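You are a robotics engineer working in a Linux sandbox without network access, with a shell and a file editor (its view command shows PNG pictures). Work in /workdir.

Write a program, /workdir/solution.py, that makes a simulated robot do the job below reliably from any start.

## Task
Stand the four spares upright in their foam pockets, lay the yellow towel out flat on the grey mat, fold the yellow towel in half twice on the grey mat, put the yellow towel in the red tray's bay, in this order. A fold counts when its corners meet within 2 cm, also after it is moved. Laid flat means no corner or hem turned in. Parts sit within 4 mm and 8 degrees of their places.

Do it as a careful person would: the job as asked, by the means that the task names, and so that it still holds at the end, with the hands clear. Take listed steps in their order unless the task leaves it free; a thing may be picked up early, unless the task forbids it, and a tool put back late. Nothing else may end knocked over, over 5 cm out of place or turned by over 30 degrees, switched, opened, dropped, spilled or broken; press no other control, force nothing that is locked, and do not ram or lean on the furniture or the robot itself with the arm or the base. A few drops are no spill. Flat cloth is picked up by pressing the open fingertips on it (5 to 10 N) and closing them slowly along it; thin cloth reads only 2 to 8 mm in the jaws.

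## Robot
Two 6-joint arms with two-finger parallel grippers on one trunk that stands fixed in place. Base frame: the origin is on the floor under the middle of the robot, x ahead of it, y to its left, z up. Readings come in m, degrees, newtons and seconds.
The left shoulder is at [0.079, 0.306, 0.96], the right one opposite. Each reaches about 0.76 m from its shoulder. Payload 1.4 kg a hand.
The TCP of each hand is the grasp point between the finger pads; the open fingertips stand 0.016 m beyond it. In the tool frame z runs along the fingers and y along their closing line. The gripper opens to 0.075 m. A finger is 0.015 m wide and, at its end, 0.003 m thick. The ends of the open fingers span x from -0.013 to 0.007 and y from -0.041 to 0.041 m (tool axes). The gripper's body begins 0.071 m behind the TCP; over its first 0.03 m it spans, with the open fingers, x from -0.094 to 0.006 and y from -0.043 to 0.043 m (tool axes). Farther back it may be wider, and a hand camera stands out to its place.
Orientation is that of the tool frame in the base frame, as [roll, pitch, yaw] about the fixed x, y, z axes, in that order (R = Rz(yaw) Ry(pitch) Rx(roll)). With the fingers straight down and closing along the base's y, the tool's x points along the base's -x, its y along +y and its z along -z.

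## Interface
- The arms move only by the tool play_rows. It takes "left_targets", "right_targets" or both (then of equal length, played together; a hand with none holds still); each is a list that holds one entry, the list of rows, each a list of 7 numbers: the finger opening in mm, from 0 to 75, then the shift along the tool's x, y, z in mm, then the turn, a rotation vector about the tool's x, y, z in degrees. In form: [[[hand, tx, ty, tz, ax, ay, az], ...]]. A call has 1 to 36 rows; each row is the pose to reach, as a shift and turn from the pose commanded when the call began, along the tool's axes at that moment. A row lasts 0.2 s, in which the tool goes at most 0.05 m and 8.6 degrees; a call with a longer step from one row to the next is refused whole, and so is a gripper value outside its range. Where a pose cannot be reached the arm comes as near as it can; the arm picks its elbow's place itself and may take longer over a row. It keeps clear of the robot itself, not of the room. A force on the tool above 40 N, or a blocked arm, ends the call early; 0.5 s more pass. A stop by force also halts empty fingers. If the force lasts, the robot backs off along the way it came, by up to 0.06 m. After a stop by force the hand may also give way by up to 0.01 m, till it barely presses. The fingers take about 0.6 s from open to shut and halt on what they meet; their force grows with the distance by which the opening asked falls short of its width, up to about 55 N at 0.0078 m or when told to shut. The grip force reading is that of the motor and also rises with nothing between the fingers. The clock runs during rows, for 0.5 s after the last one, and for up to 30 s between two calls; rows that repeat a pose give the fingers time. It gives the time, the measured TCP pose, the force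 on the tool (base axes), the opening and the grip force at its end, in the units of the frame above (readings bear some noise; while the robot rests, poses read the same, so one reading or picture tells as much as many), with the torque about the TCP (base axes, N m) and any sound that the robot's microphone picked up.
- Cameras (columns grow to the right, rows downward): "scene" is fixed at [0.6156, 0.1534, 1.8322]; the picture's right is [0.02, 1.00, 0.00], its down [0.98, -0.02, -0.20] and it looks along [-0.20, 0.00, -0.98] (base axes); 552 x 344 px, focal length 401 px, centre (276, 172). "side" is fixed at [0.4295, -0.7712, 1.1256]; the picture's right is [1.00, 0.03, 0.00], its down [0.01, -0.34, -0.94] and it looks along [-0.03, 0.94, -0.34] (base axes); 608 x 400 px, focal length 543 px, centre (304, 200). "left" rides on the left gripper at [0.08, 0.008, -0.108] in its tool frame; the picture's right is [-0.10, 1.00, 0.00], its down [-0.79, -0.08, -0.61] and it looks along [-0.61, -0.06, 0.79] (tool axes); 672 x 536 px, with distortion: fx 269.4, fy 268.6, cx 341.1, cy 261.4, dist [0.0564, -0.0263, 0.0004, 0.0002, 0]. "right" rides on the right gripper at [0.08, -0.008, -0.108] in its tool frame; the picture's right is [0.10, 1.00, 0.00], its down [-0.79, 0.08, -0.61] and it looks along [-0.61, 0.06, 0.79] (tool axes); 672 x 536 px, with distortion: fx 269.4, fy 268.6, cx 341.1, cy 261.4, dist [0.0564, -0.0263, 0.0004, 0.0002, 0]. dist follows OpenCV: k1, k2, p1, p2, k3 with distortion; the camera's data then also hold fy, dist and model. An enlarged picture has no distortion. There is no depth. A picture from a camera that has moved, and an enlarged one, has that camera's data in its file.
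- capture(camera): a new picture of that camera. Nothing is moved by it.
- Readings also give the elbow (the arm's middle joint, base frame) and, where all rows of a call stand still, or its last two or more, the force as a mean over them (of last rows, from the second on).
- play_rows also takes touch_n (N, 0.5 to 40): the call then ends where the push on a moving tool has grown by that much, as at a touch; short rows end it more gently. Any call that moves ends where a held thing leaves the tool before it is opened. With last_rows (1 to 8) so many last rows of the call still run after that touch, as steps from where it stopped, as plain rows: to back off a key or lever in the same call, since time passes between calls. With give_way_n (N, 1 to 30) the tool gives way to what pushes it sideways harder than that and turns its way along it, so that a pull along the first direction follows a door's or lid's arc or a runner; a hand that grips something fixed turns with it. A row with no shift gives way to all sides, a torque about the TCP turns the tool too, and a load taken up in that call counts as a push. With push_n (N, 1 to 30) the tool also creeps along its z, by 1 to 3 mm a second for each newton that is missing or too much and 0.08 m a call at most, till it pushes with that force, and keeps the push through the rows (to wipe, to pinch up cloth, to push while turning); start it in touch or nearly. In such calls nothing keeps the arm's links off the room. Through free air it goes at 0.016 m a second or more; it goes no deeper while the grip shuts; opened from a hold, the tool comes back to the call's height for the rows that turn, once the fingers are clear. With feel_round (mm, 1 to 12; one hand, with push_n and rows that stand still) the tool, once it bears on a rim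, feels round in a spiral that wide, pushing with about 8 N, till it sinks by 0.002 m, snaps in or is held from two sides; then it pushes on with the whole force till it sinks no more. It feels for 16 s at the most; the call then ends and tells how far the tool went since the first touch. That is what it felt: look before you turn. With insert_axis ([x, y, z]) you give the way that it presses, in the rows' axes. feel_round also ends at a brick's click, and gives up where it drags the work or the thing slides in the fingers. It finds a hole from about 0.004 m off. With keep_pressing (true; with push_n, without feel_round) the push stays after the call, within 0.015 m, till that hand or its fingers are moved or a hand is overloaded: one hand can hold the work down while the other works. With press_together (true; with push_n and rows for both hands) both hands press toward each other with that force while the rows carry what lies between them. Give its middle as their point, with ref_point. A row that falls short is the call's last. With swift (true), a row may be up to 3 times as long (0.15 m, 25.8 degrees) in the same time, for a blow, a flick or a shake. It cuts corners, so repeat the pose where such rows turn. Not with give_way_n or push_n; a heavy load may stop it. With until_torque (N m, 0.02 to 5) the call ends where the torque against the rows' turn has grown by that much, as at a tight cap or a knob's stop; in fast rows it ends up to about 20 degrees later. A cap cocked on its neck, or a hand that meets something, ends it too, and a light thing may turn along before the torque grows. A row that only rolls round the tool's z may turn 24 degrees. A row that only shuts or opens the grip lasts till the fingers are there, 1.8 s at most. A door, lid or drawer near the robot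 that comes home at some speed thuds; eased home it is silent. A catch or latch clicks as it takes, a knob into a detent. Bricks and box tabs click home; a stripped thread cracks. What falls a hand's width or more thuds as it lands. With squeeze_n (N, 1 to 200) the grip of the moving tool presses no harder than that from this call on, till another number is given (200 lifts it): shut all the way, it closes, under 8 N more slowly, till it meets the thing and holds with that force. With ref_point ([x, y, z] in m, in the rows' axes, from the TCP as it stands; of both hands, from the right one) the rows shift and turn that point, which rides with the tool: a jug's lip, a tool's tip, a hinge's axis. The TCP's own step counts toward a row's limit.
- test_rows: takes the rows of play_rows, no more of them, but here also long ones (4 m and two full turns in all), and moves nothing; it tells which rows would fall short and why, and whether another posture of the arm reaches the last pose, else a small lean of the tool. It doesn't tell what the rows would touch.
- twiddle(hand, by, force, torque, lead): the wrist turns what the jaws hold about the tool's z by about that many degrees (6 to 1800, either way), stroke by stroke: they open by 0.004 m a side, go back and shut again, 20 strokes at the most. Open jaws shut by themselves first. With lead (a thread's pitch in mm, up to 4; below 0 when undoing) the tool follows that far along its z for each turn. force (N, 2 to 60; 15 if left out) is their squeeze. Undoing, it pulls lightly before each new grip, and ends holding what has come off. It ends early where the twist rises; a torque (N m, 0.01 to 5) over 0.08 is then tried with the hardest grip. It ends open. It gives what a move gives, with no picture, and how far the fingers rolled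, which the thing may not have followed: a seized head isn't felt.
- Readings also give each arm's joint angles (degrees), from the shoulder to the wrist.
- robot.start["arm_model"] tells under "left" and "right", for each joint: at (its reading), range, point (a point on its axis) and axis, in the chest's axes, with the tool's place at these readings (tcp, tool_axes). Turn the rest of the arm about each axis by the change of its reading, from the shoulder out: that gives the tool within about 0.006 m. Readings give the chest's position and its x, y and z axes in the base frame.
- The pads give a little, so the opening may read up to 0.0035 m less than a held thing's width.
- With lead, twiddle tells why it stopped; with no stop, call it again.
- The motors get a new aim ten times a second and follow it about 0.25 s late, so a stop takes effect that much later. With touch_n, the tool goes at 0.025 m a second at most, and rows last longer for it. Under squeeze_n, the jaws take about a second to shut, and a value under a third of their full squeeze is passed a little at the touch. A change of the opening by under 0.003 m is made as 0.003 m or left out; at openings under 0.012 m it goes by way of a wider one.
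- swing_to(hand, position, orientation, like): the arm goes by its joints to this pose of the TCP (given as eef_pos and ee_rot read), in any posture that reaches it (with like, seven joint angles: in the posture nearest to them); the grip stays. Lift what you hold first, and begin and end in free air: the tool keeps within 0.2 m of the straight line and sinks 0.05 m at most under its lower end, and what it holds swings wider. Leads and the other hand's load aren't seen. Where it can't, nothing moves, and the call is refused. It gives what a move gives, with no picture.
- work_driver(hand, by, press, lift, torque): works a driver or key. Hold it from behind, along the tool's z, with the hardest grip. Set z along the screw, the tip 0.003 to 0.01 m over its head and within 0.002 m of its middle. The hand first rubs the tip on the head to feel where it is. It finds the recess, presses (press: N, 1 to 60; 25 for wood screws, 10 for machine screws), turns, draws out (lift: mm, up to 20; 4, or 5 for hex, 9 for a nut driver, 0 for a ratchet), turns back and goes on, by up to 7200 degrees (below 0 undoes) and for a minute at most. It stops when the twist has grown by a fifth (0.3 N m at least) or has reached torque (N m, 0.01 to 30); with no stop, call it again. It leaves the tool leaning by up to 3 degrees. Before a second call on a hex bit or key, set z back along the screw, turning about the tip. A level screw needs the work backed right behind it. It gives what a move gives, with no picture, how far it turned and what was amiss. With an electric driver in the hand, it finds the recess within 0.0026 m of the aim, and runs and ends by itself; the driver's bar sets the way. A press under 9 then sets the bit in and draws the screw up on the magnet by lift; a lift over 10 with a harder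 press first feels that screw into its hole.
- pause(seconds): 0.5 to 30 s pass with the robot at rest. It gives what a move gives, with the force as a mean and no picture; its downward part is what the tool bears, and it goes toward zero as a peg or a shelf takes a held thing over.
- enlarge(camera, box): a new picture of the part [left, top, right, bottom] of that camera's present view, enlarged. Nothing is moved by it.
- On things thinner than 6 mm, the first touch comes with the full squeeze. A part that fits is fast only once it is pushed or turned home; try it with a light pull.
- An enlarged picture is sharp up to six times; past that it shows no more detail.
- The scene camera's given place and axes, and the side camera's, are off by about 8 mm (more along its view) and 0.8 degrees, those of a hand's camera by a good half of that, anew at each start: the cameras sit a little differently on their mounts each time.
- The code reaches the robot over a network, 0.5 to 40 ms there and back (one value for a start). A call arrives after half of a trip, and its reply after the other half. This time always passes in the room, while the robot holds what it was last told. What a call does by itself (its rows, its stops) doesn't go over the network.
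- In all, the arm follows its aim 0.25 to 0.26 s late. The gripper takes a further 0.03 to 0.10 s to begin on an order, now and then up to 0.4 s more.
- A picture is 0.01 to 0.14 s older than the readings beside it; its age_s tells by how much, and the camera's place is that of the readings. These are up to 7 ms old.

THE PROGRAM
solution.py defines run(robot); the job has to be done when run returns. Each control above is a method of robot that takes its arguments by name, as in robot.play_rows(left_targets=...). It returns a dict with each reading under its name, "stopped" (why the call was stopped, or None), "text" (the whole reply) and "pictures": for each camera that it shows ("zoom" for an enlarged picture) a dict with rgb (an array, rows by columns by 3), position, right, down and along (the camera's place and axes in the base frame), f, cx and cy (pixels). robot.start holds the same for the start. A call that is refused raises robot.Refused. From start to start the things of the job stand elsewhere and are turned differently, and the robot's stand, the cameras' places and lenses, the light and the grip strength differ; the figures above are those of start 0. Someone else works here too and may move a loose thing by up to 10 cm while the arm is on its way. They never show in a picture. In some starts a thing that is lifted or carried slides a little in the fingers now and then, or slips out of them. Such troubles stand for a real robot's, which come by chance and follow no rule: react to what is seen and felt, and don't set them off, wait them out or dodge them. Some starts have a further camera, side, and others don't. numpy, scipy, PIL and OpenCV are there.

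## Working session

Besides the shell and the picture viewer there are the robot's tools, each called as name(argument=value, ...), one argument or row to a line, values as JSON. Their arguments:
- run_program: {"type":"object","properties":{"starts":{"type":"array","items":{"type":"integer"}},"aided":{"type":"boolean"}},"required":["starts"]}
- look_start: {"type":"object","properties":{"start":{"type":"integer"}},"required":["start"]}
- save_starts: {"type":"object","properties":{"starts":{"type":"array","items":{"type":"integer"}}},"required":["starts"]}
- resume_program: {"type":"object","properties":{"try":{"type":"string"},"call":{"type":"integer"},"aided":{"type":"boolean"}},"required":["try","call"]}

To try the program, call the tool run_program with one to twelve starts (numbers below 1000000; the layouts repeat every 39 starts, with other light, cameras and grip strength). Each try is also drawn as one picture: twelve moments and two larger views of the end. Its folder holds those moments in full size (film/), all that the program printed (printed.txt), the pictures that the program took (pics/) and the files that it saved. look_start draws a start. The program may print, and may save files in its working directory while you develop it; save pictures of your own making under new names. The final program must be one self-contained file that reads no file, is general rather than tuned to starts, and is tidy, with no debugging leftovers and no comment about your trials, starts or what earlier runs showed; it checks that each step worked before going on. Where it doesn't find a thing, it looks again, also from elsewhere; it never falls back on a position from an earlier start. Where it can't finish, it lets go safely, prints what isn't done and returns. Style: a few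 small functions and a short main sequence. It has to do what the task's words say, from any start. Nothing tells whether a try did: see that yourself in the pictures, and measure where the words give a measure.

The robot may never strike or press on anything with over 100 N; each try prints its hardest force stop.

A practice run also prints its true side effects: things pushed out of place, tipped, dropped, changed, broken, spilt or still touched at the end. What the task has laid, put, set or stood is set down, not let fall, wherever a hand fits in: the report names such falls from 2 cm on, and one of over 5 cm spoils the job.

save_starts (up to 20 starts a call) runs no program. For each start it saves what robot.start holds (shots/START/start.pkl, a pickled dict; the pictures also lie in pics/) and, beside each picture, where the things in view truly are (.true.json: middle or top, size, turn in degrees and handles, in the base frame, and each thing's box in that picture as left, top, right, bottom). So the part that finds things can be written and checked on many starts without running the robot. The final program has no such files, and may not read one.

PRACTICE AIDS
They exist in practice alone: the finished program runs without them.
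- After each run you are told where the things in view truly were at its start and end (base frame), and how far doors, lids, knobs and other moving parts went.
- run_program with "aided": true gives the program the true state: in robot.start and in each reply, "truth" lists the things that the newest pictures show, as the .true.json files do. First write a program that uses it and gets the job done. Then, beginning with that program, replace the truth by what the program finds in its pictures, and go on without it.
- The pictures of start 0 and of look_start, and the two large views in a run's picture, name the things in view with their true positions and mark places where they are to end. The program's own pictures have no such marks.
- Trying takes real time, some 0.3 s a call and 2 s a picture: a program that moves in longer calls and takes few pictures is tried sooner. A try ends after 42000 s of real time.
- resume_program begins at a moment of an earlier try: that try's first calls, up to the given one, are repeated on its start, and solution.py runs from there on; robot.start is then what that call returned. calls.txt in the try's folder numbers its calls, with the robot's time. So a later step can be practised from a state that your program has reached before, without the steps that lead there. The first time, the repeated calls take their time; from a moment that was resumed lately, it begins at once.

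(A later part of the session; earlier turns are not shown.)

run_program(
  starts=[3,0,1,4,10,22,6,9,16,19,2,7],
  aided=true,
)

```text
start 3: the program ran to its end; ended at 471 s after 351 calls; force stops 0; side effects: none; picture: runs/017_start3/film.png
truly, at the start (base frame, m): small solder reel middle [0.539, 0.468, 0.761], turned -106.0 degrees; flux jar middle [0.553, 0.398, 0.761], turned -51.0 degrees; crimp box middle [0.297, 0.384, 0.76], turned 148.0 degrees; white run capacitor middle [0.492, 0.336, 0.75], turned 5.0 degrees; yellow towel middle [0.426, 0.121, 0.758], its own corners [[0.442, 0.208, 0.738], [0.499, 0.115, 0.739], [0.462, -0.029, 0.738], [0.478, 0.184, 0.765]], 26% lying open; grey mat top [0.49, 0.135, 0.735], turned -90.0 degrees; red tray's bay top [0.507, -0.195, 0.739], turned -90.0 degrees; red call-out tray middle [0.465, -0.195, 0.75], turned -90.0 degrees; narrow spares board middle [0.441, 0.432, 0.739], turned -89.0 degrees
truly, at the end (base frame, m): small solder reel middle [0.329, -0.109, 0.758], turned -147.0 degrees; flux jar middle [0.331, -0.163, 0.758], turned -114.0 degrees; crimp box middle [0.33, -0.221, 0.757], turned 90.0 degrees; white run capacitor middle [0.33, -0.274, 0.769], turned 128.0 degrees; yellow towel middle [0.426, 0.121, 0.757], its own corners [[0.442, 0.208, 0.738], [0.499, 0.115, 0.739], [0.462, -0.029, 0.738], [0.478, 0.184, 0.765]], 26% lying open; grey mat top [0.49, 0.135, 0.735], turned -90.0 degrees; red tray's bay top [0.507, -0.194, 0.739], turned -90.0 degrees; narrow spares board middle [0.441, 0.432, 0.739], turned -89.0 degrees; red call-out tray middle [0.465, -0.193, 0.75], turned -90.0 degrees; blue t-shirt middle [0.626, 0.617, 0.781], its own corners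 (two of the hem, then the upper outer ends) [[0.669, 0.715, 0.737], [0.65, 0.683, 0.736], [0.586, 0.714, 0.766], [0.6, 0.713, 0.739]], the middle of its top edge [0.605, 0.558, 0.814], 12% lying open
Trying again: the fingers did not get round the solder reel

start 0: the program ran to its end; ended at 354 s after 263 calls; force stops 0; side effects: none; picture: runs/017_start0/film.png
truly, at the start (base frame, m): small solder reel middle [0.343, 0.429, 0.761], turned 60.0 degrees; flux jar middle [0.615, 0.39, 0.757], turned 69.0 degrees; crimp box middle [0.456, 0.547, 0.757], turned -122.0 degrees; white run capacitor middle [0.383, 0.524, 0.772], turned 54.0 degrees; yellow towel middle [0.476, 0.171, 0.758], its own corners [[0.492, 0.258, 0.738], [0.549, 0.165, 0.739], [0.512, 0.021, 0.738], [0.528, 0.234, 0.765]], 26% lying open; grey mat top [0.54, 0.185, 0.735], turned -90.0 degrees; red tray's bay top [0.557, -0.145, 0.739], turned -90.0 degrees; narrow spares board middle [0.495, 0.47, 0.739], turned -90.0 degrees; red call-out tray middle [0.515, -0.145, 0.75], turned -90.0 degrees
truly, at the end (base frame, m): small solder reel middle [0.378, -0.063, 0.758], turned -1.0 degrees; flux jar middle [0.378, -0.118, 0.758], turned 22.0 degrees; crimp box middle [0.38, -0.176, 0.757], turned 91.0 degrees; white run capacitor middle [0.38, -0.23, 0.769], turned -50.0 degrees; yellow towel middle [0.476, 0.171, 0.758], its own corners [[0.492, 0.258, 0.738], [0.549, 0.165, 0.739], [0.512, 0.021, 0.738], [0.528, 0.234, 0.765]], 26% lying open; grey mat top [0.54, 0.185, 0.735], turned -90.0 degrees; red tray's bay top [0.556, -0.146, 0.739], turned -90.0 degrees; red call-out tray middle [0.514, -0.146, 0.75], turned -90.0 degrees

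start 1: the program ran to its end; ended at 480 s after 364 calls; force stops 0; side effects: co box broken; picture: runs/017_start1/film.png
truly, at the start (base frame, m): small solder reel middle [0.298, 0.396, 0.761], turned -142.0 degrees; flux jar middle [0.591, 0.357, 0.757], turned -177.0 degrees; crimp box middle [0.485, 0.395, 0.76], turned -100.0 degrees; white run capacitor middle [0.586, 0.46, 0.772], turned -178.0 degrees; yellow towel middle [0.426, 0.121, 0.758], its own corners [[0.442, 0.208, 0.738], [0.499, 0.115, 0.739], [0.462, -0.029, 0.738], [0.478, 0.184, 0.765]], 26% lying open; grey mat top [0.49, 0.135, 0.735], turned -90.0 degrees; red tray's bay top [0.507, -0.195, 0.739], turned -90.0 degrees; red call-out tray middle [0.465, -0.195, 0.75], turned -90.0 degrees; narrow spares board middle [0.445, 0.432, 0.739], turned -88.0 degrees
truly, at the end (base frame, m): small solder reel middle [0.329, -0.113, 0.758], turned 126.0 degrees; flux jar middle [0.329, -0.167, 0.758], turned 156.0 degrees; crimp box middle [0.439, -0.152, 0.752], turned 34.0 degrees; white run capacitor middle [0.538, 0.444, 0.772], turned -172.0 degrees; yellow towel middle [0.426, 0.121, 0.758], its own corners [[0.442, 0.208, 0.738], [0.499, 0.115, 0.739], [0.462, -0.029, 0.738], [0.478, 0.184, 0.765]], 26% lying open; grey mat top [0.49, 0.135, 0.735], turned -90.0 degrees; red tray's bay top [0.507, -0.196, 0.739], turned -90.0 degrees; red call-out tray middle [0.465, -0.196, 0.75], turned -90.0 degrees; narrow spares board middle [0.445, 0.432, 0.739], turned -88.0 degrees
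Trying again: the capacitor is not in the fingers
Trying again: there is no place for the crimp box as it is held

start 4: the program ran to its end; ended at 478 s after 402 calls; force stops 0; side effects: none; picture: runs/017_start4/film.png
truly, at the start (base frame, m): small solder reel middle [0.53, 0.345, 0.758], turned -34.0 degrees; flux jar middle [0.271, 0.464, 0.757], turned 104.0 degrees; crimp box middle [0.321, 0.373, 0.76], turned -99.0 degrees; white run capacitor middle [0.334, 0.48, 0.772], turned -112.0 degrees; yellow towel middle [0.426, 0.121, 0.758], its own corners [[0.442, 0.208, 0.738], [0.499, 0.115, 0.739], [0.462, -0.029, 0.738], [0.478, 0.184, 0.765]], 26% lying open; grey mat top [0.49, 0.135, 0.735], turned -90.0 degrees; red tray's bay top [0.507, -0.195, 0.739], turned -90.0 degrees; narrow spares board middle [0.445, 0.42, 0.739], turned -90.0 degrees; red call-out tray middle [0.465, -0.195, 0.75], turned -90.0 degrees
truly, at the end (base frame, m): small solder reel middle [0.327, -0.108, 0.758], turned 142.0 degrees; flux jar middle [0.326, -0.161, 0.758], turned -34.0 degrees; crimp box middle [0.327, -0.219, 0.757], turned -91.0 degrees; white run capacitor middle [0.052, 0.158, 0.061], turned -119.0 degrees; yellow towel middle [0.426, 0.121, 0.758], its own corners [[0.442, 0.208, 0.738], [0.499, 0.115, 0.739], [0.462, -0.029, 0.738], [0.478, 0.184, 0.765]], 26% lying open; grey mat top [0.49, 0.135, 0.735], turned -90.0 degrees; red tray's bay top [0.503, -0.193, 0.739], turned -91.0 degrees; red call-out tray middle [0.461, -0.193, 0.75], turned -91.0 degrees; narrow spares board middle [0.445, 0.42, 0.739], turned -90.0 degrees
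Trying again: the solder reel is not in the fingers
Trying again: the capacitor is not in the fingers
Trying again: the capacitor cannot be taken where it lies
Trying again: the crimp box cannot be taken where it lies
Trying again: the crimp box cannot be taken where it lies
Trying again: the crimp box cannot be taken where it lies
Trying again: the capacitor cannot be taken where it lies

start 10: the program ran to its end; ended at 463 s after 350 calls; force stops 0; side effects: co box broken; picture: runs/017_start10/film.png
truly, at the start (base frame, m): small solder reel middle [0.451, 0.344, 0.758], turned -106.0 degrees; flux jar middle [0.367, 0.457, 0.761], turned 106.0 degrees; crimp box middle [0.455, 0.458, 0.76], turned 73.0 degrees; white run capacitor middle [0.58, 0.474, 0.772], turned 99.0 degrees; yellow towel middle [0.476, 0.121, 0.758], its own corners [[0.492, 0.208, 0.738], [0.549, 0.115, 0.739], [0.512, -0.029, 0.738], [0.528, 0.184, 0.765]], 26% lying open; grey mat top [0.54, 0.135, 0.735], turned -90.0 degrees; red tray's bay top [0.557, -0.195, 0.739], turned -90.0 degrees; red call-out tray middle [0.515, -0.195, 0.75], turned -90.0 degrees; narrow spares board middle [0.495, 0.42, 0.739], turned -90.0 degrees
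truly, at the end (base frame, m): small solder reel middle [0.379, -0.111, 0.758], turned 143.0 degrees; flux jar middle [0.378, -0.165, 0.758], turned 5.0 degrees; crimp box middle [0.381, -0.222, 0.761], turned 90.0 degrees; white run capacitor middle [0.379, -0.277, 0.769], turned -4.0 degrees; yellow towel middle [0.476, 0.121, 0.758], its own corners [[0.492, 0.208, 0.738], [0.549, 0.115, 0.739], [0.512, -0.029, 0.738], [0.528, 0.184, 0.765]], 26% lying open; grey mat top [0.54, 0.135, 0.735], turned -90.0 degrees; red tray's bay top [0.556, -0.195, 0.739], turned -90.0 degrees; red call-out tray middle [0.514, -0.195, 0.75], turned -90.0 degrees
Trying again: the crimp box cannot be taken where it lies
Trying again: the crimp box cannot be taken where it lies
Trying again: the crimp box cannot be taken where it lies
Trying again: the crimp box cannot be taken where it lies
Trying again: the crimp box cannot be taken where it lies

start 22: the program ran to its end; ended at 435 s after 323 calls; force stops 0; side effects: none; picture: runs/017_start22/film.png
truly, at the start (base frame, m): small solder reel middle [0.294, 0.522, 0.753], turned 2.0 degrees; flux jar middle [0.619, 0.377, 0.757], turned 75.0 degrees; crimp box middle [0.476, 0.364, 0.76], turned 167.0 degrees; white run capacitor middle [0.349, 0.403, 0.772], turned 56.0 degrees; yellow towel middle [0.426, 0.121, 0.758], its own corners [[0.442, 0.208, 0.738], [0.499, 0.115, 0.739], [0.462, -0.029, 0.738], [0.478, 0.184, 0.765]], 26% lying open; grey mat top [0.49, 0.135, 0.735], turned -90.0 degrees; red tray's bay top [0.507, -0.195, 0.739], turned -90.0 degrees; narrow spares board middle [0.445, 0.42, 0.739], turned -90.0 degrees; red call-out tray middle [0.465, -0.195, 0.75], turned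 -90.0 degrees
truly, at the end (base frame, m): small solder reel middle [0.329, -0.113, 0.758], turned -125.0 degrees; flux jar middle [0.329, -0.167, 0.758], turned -1.0 degrees; crimp box middle [0.329, -0.224, 0.757], turned 91.0 degrees; white run capacitor middle [0.33, -0.28, 0.769], turned -74.0 degrees; yellow towel middle [0.426, 0.121, 0.758], its own corners [[0.442, 0.208, 0.738], [0.499, 0.115, 0.739], [0.462, -0.029, 0.738], [0.478, 0.184, 0.765]], 26% lying open; grey mat top [0.49, 0.135, 0.735], turned -90.0 degrees; red tray's bay top [0.507, -0.196, 0.739], turned -90.0 degrees; red call-out tray middle [0.465, -0.196, 0.75], turned -90.0 degrees; narrow spares board middle [0.445, 0.42, 0.739], turned -90.0 degrees
Trying again: the flux jar is not where it was seen
Trying again: the fingers did not get round the flux jar
Trying again: the solder reel did not get to its pocket

start 6: the program ran to its end; ended at 499 s after 280 calls; force stops 0; side effects: none; picture: runs/017_start6/film.png
truly, at the start (base frame, m): small solder reel middle [0.376, 0.415, 0.761], turned -134.0 degrees; flux jar middle [0.261, 0.469, 0.761], turned 152.0 degrees; crimp box middle [0.39, 0.512, 0.76], turned 140.0 degrees; white run capacitor middle [0.541, 0.468, 0.772], turned 127.0 degrees; yellow towel middle [0.376, 0.171, 0.758], its own corners [[0.392, 0.258, 0.738], [0.449, 0.165, 0.739], [0.412, 0.021, 0.738], [0.428, 0.234, 0.765]], 26% lying open; grey mat top [0.44, 0.185, 0.735], turned -90.0 degrees; red tray's bay top [0.457, -0.145, 0.739], turned -90.0 degrees; red call-out tray middle [0.415, -0.145, 0.75], turned -90.0 degrees; narrow spares board middle [0.397, 0.476, 0.739], turned -85.0 degrees
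truly, at the end (base frame, m): small solder reel middle [0.376, 0.415, 0.761], turned -134.0 degrees; flux jar middle [0.261, 0.469, 0.761], turned 152.0 degrees; crimp box middle [0.39, 0.512, 0.76], turned 140.0 degrees; white run capacitor middle [0.541, 0.468, 0.772], turned 127.0 degrees; yellow towel middle [0.396, 0.123, 0.752], its own corners [[0.456, 0.131, 0.745], [0.482, 0.104, 0.739], [0.498, 0.078, 0.763], [0.482, 0.112, 0.748]], 27% lying open; grey mat top [0.44, 0.185, 0.735], turned -90.0 degrees; red tray's bay top [0.457, -0.145, 0.739], turned -90.0 degrees; red call-out tray middle [0.415, -0.145, 0.75], turned -90.0 degrees; narrow spares board middle [0.397, 0.476, 0.739], turned -85.0 degrees; insulating tape middle [0.65, -0.54, 0.969], turned 0.0 degrees
Trying again: no long side of the towel was found

start 9: the program ran to its end; ended at 350 s after 227 calls; force stops 0; side effects: none; picture: runs/017_start9/film.png
truly, at the start (base frame, m): small solder reel middle [0.246, 0.474, 0.761], turned 13.0 degrees; flux jar middle [0.343, 0.463, 0.761], turned 143.0 degrees; crimp box middle [0.494, 0.369, 0.76], turned 7.0 degrees; white run capacitor middle [0.373, 0.39, 0.772], turned -50.0 degrees; yellow towel middle [0.326, 0.121, 0.758], its own corners [[0.342, 0.208, 0.738], [0.399, 0.115, 0.739], [0.362, -0.029, 0.738], [0.378, 0.184, 0.765]], 26% lying open; grey mat top [0.39, 0.135, 0.735], turned -90.0 degrees; red tray's bay top [0.407, -0.195, 0.739], turned -90.0 degrees; narrow spares board middle [0.339, 0.429, 0.739], turned -89.0 degrees; red call-out tray middle [0.365, -0.195, 0.75], turned -90.0 degrees
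truly, at the end (base frame, m): small solder reel middle [0.246, 0.474, 0.761], turned 13.0 degrees; flux jar middle [0.343, 0.463, 0.761], turned 143.0 degrees; crimp box middle [0.494, 0.369, 0.76], turned 7.0 degrees; white run capacitor middle [0.373, 0.39, 0.772], turned -50.0 degrees; yellow towel middle [0.349, 0.097, 0.749], its own corners [[0.375, 0.01, 0.738], [0.367, 0.097, 0.737], [0.446, -0.01, 0.739], [0.408, -0.044, 0.738]], 35% lying open; grey mat top [0.39, 0.135, 0.735], turned -90.0 degrees; red tray's bay top [0.407, -0.195, 0.739], turned -90.0 degrees; red call-out tray middle [0.365, -0.195, 0.75], turned -90.0 degrees; narrow spares board middle [0.339, 0.429, 0.739], turned -89.0 degrees

start 16: the program ran to its end; ended at 271 s after 171 calls; force stops 0; side effects: none; picture: runs/017_start16/film.png
truly, at the start (base frame, m): small solder reel middle [0.497, 0.517, 0.761], turned -17.0 degrees; flux jar middle [0.349, 0.554, 0.757], turned 129.0 degrees; crimp box middle [0.318, 0.459, 0.76], turned -91.0 degrees; white run capacitor middle [0.551, 0.46, 0.772], turned -41.0 degrees; yellow towel middle [0.376, 0.171, 0.758], its own corners [[0.392, 0.258, 0.738], [0.449, 0.165, 0.739], [0.412, 0.021, 0.738], [0.428, 0.234, 0.765]], 26% lying open; grey mat top [0.44, 0.185, 0.735], turned -90.0 degrees; red tray's bay top [0.457, -0.145, 0.739], turned -90.0 degrees; red call-out tray middle [0.415, -0.145, 0.75], turned -90.0 degrees; narrow spares board middle [0.394, 0.477, 0.739], turned -88.0 degrees
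truly, at the end (base frame, m): small solder reel middle [0.497, 0.517, 0.761], turned -17.0 degrees; flux jar middle [0.349, 0.554, 0.757], turned 129.0 degrees; crimp box middle [0.318, 0.459, 0.76], turned -91.0 degrees; white run capacitor middle [0.551, 0.46, 0.772], turned -41.0 degrees; yellow towel middle [0.46, 0.062, 0.754], its own corners [[0.424, 0.027, 0.738], [0.55, 0.011, 0.738], [0.544, -0.004, 0.741], [0.537, -0.013, 0.743]], 25% lying open; grey mat top [0.44, 0.185, 0.735], turned -90.0 degrees; red tray's bay top [0.457, -0.145, 0.739], turned -90.0 degrees; red call-out tray middle [0.415, -0.145, 0.75], turned -90.0 degrees; narrow spares board middle [0.394, 0.477, 0.739], turned -88.0 degrees; insulating tape middle [0.65, -0.54, 0.969], turned 0.0 degrees

start 19: the program ran to its end; ended at 349 s after 212 calls; force stops 0; side effects: none; picture: runs/017_start19/film.png
truly, at the start (base frame, m): small solder reel middle [0.441, 0.374, 0.761], turned -160.0 degrees; flux jar middle [0.205, 0.498, 0.757], turned 9.0 degrees; crimp box middle [0.275, 0.359, 0.76], turned 126.0 degrees; white run capacitor middle [0.436, 0.461, 0.772], turned -180.0 degrees; yellow towel middle [0.326, 0.121, 0.758], its own corners [[0.342, 0.208, 0.738], [0.399, 0.115, 0.739], [0.362, -0.029, 0.738], [0.378, 0.184, 0.765]], 26% lying open; grey mat top [0.39, 0.135, 0.735], turned -90.0 degrees; red tray's bay top [0.407, -0.195, 0.739], turned -90.0 degrees; narrow spares board middle [0.344, 0.423, 0.739], turned -88.0 degrees; red call-out tray middle [0.365, -0.195, 0.75], turned -90.0 degrees; blue t-shirt middle [0.526, 0.617, 0.781], its own corners (two of the hem, then the upper outer ends) [[0.569, 0.715, 0.737], [0.55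, 0.683, 0.736], [0.486, 0.714, 0.766], [0.5, 0.713, 0.739]], the middle of its top edge [0.505, 0.558, 0.814], 12% lying open
truly, at the end (base frame, m): small solder reel middle [0.441, 0.374, 0.761], turned -160.0 degrees; flux jar middle [0.205, 0.498, 0.757], turned 9.0 degrees; crimp box middle [0.275, 0.359, 0.76], turned 126.0 degrees; white run capacitor middle [0.436, 0.461, 0.772], turned -180.0 degrees; yellow towel middle [0.347, -0.135, 0.757], its own corners [[0.392, -0.007, 0.738], [0.461, -0.031, 0.749], [0.33, -0.256, 0.742], [0.4, -0.291, 0.742]], 35% lying open; grey mat top [0.39, 0.135, 0.735], turned -90.0 degrees; red tray's bay top [0.407, -0.195, 0.739], turned -90.0 degrees; red call-out tray middle [0.365, -0.195, 0.75], turned -90.0 degrees; narrow spares board middle [0.344, 0.423, 0.739], turned -88.0 degrees; insulating tape middle [0.6, -0.59, 0.969], turned 0.0 degrees

start 2: the program ran to its end; ended at 203 s after 133 calls; force stops 0; side effects: none; picture: runs/017_start2/film.png
truly, at the start (base frame, m): small solder reel middle [0.307, 0.483, 0.761], turned 177.0 degrees; flux jar middle [0.338, 0.59, 0.757], turned -53.0 degrees; crimp box middle [0.485, 0.467, 0.76], turned 26.0 degrees; white run capacitor middle [0.479, 0.536, 0.772], turned -145.0 degrees; yellow towel middle [0.426, 0.221, 0.758], its own corners [[0.442, 0.308, 0.738], [0.499, 0.215, 0.739], [0.462, 0.071, 0.738], [0.478, 0.284, 0.765]], 26% lying open; grey mat top [0.49, 0.235, 0.735], turned -90.0 degrees; red tray's bay top [0.507, -0.095, 0.739], turned -90.0 degrees; red call-out tray middle [0.465, -0.095, 0.75], turned -90.0 degrees; narrow spares board middle [0.454, 0.516, 0.739], turned -87.0 degrees
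truly, at the end (base frame, m): small solder reel middle [0.307, 0.483, 0.761], turned 177.0 degrees; flux jar middle [0.338, 0.59, 0.757], turned -53.0 degrees; crimp box middle [0.485, 0.467, 0.76], turned 26.0 degrees; white run capacitor middle [0.479, 0.536, 0.772], turned -145.0 degrees; yellow towel middle [0.438, 0.104, 0.75], its own corners [[0.497, 0.017, 0.772], [0.504, 0.023, 0.756], [0.488, 0.118, 0.761], [0.496, 0.017, 0.779]], 24% lying open; grey mat top [0.49, 0.235, 0.735], turned -90.0 degrees; red tray's bay top [0.507, -0.095, 0.739], turned -90.0 degrees; red call-out tray middle [0.465, -0.095, 0.75], turned -90.0 degrees; narrow spares board middle [0.454, 0.516, 0.739], turned -87.0 degrees

start 7: the program ran to its end; ended at 209 s after 180 calls; force stops 0; side effects: none; picture: runs/017_start7/film.png
truly, at the start (base frame, m): small solder reel middle [0.651, 0.466, 0.761], turned 94.0 degrees; flux jar middle [0.463, 0.398, 0.761], turned -51.0 degrees; crimp box middle [0.562, 0.502, 0.76], turned -57.0 degrees; white run capacitor middle [0.497, 0.563, 0.75], turned 4.0 degrees; yellow towel middle [0.476, 0.171, 0.758], its own corners [[0.492, 0.258, 0.738], [0.549, 0.165, 0.739], [0.512, 0.021, 0.738], [0.528, 0.234, 0.765]], 26% lying open; grey mat top [0.54, 0.185, 0.735], turned -90.0 degrees; red tray's bay top [0.557, -0.145, 0.739], turned -90.0 degrees; red call-out tray middle [0.515, -0.145, 0.75], turned -90.0 degrees; narrow spares board middle [0.495, 0.458, 0.739], turned -85.0 degrees
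truly, at the end (base frame, m): small solder reel middle [0.651, 0.466, 0.761], turned 94.0 degrees; flux jar middle [0.463, 0.398, 0.761], turned -51.0 degrees; crimp box middle [0.562, 0.502, 0.76], turned -57.0 degrees; white run capacitor middle [0.497, 0.563, 0.75], turned 4.0 degrees; yellow towel middle [0.445, 0.176, 0.742], its own corners [[0.52, -0.001, 0.743], [0.494, -0.014, 0.738], [0.523, 0.354, 0.738], [0.52, 0.356, 0.751]], 51% lying open; grey mat top [0.54, 0.185, 0.735], turned -90.0 degrees; red tray's bay top [0.557, -0.145, 0.739], turned -90.0 degrees; red call-out tray middle [0.515, -0.145, 0.75], turned -90.0 degrees
Trying again: the towel's hem cannot be reached
Trying again: the towel's hem cannot be reached
Trying again: the towel's hem cannot be reached
Trying again: the towel's hem cannot be reached
Trying again: the towel's hem cannot be reached
Trying again: the towel's hem cannot be reached
Trying again: the towel's hem cannot be reached
Trying again: the towel's hem cannot be reached
Trying again: the towel's hem cannot be reached
Trying again: the towel's hem cannot be reached
Trying again: the towel's hem cannot be reached
Trying again: the towel's hem cannot be reached
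Trying again: the towel's hem cannot be reached
Trying again: the towel's hem cannot be reached
Trying again: the towel's hem cannot be reached
Trying again: the towel's hem cannot be reached
Trying again: the towel's hem cannot be reached
Trying again: the towel's hem cannot be reached
Trying again: the towel's hem cannot be reached
Trying again: the towel's hem cannot be reached
Trying again: the towel's hem cannot be reached
Trying again: the towel's hem cannot be reached
Trying again: the towel's hem cannot be reached
Trying again: the towel's hem cannot be reached
Trying again: the towel's hem cannot be reached
Trying again: the towel's hem cannot be reached
Trying again: the towel's hem cannot be reached
```

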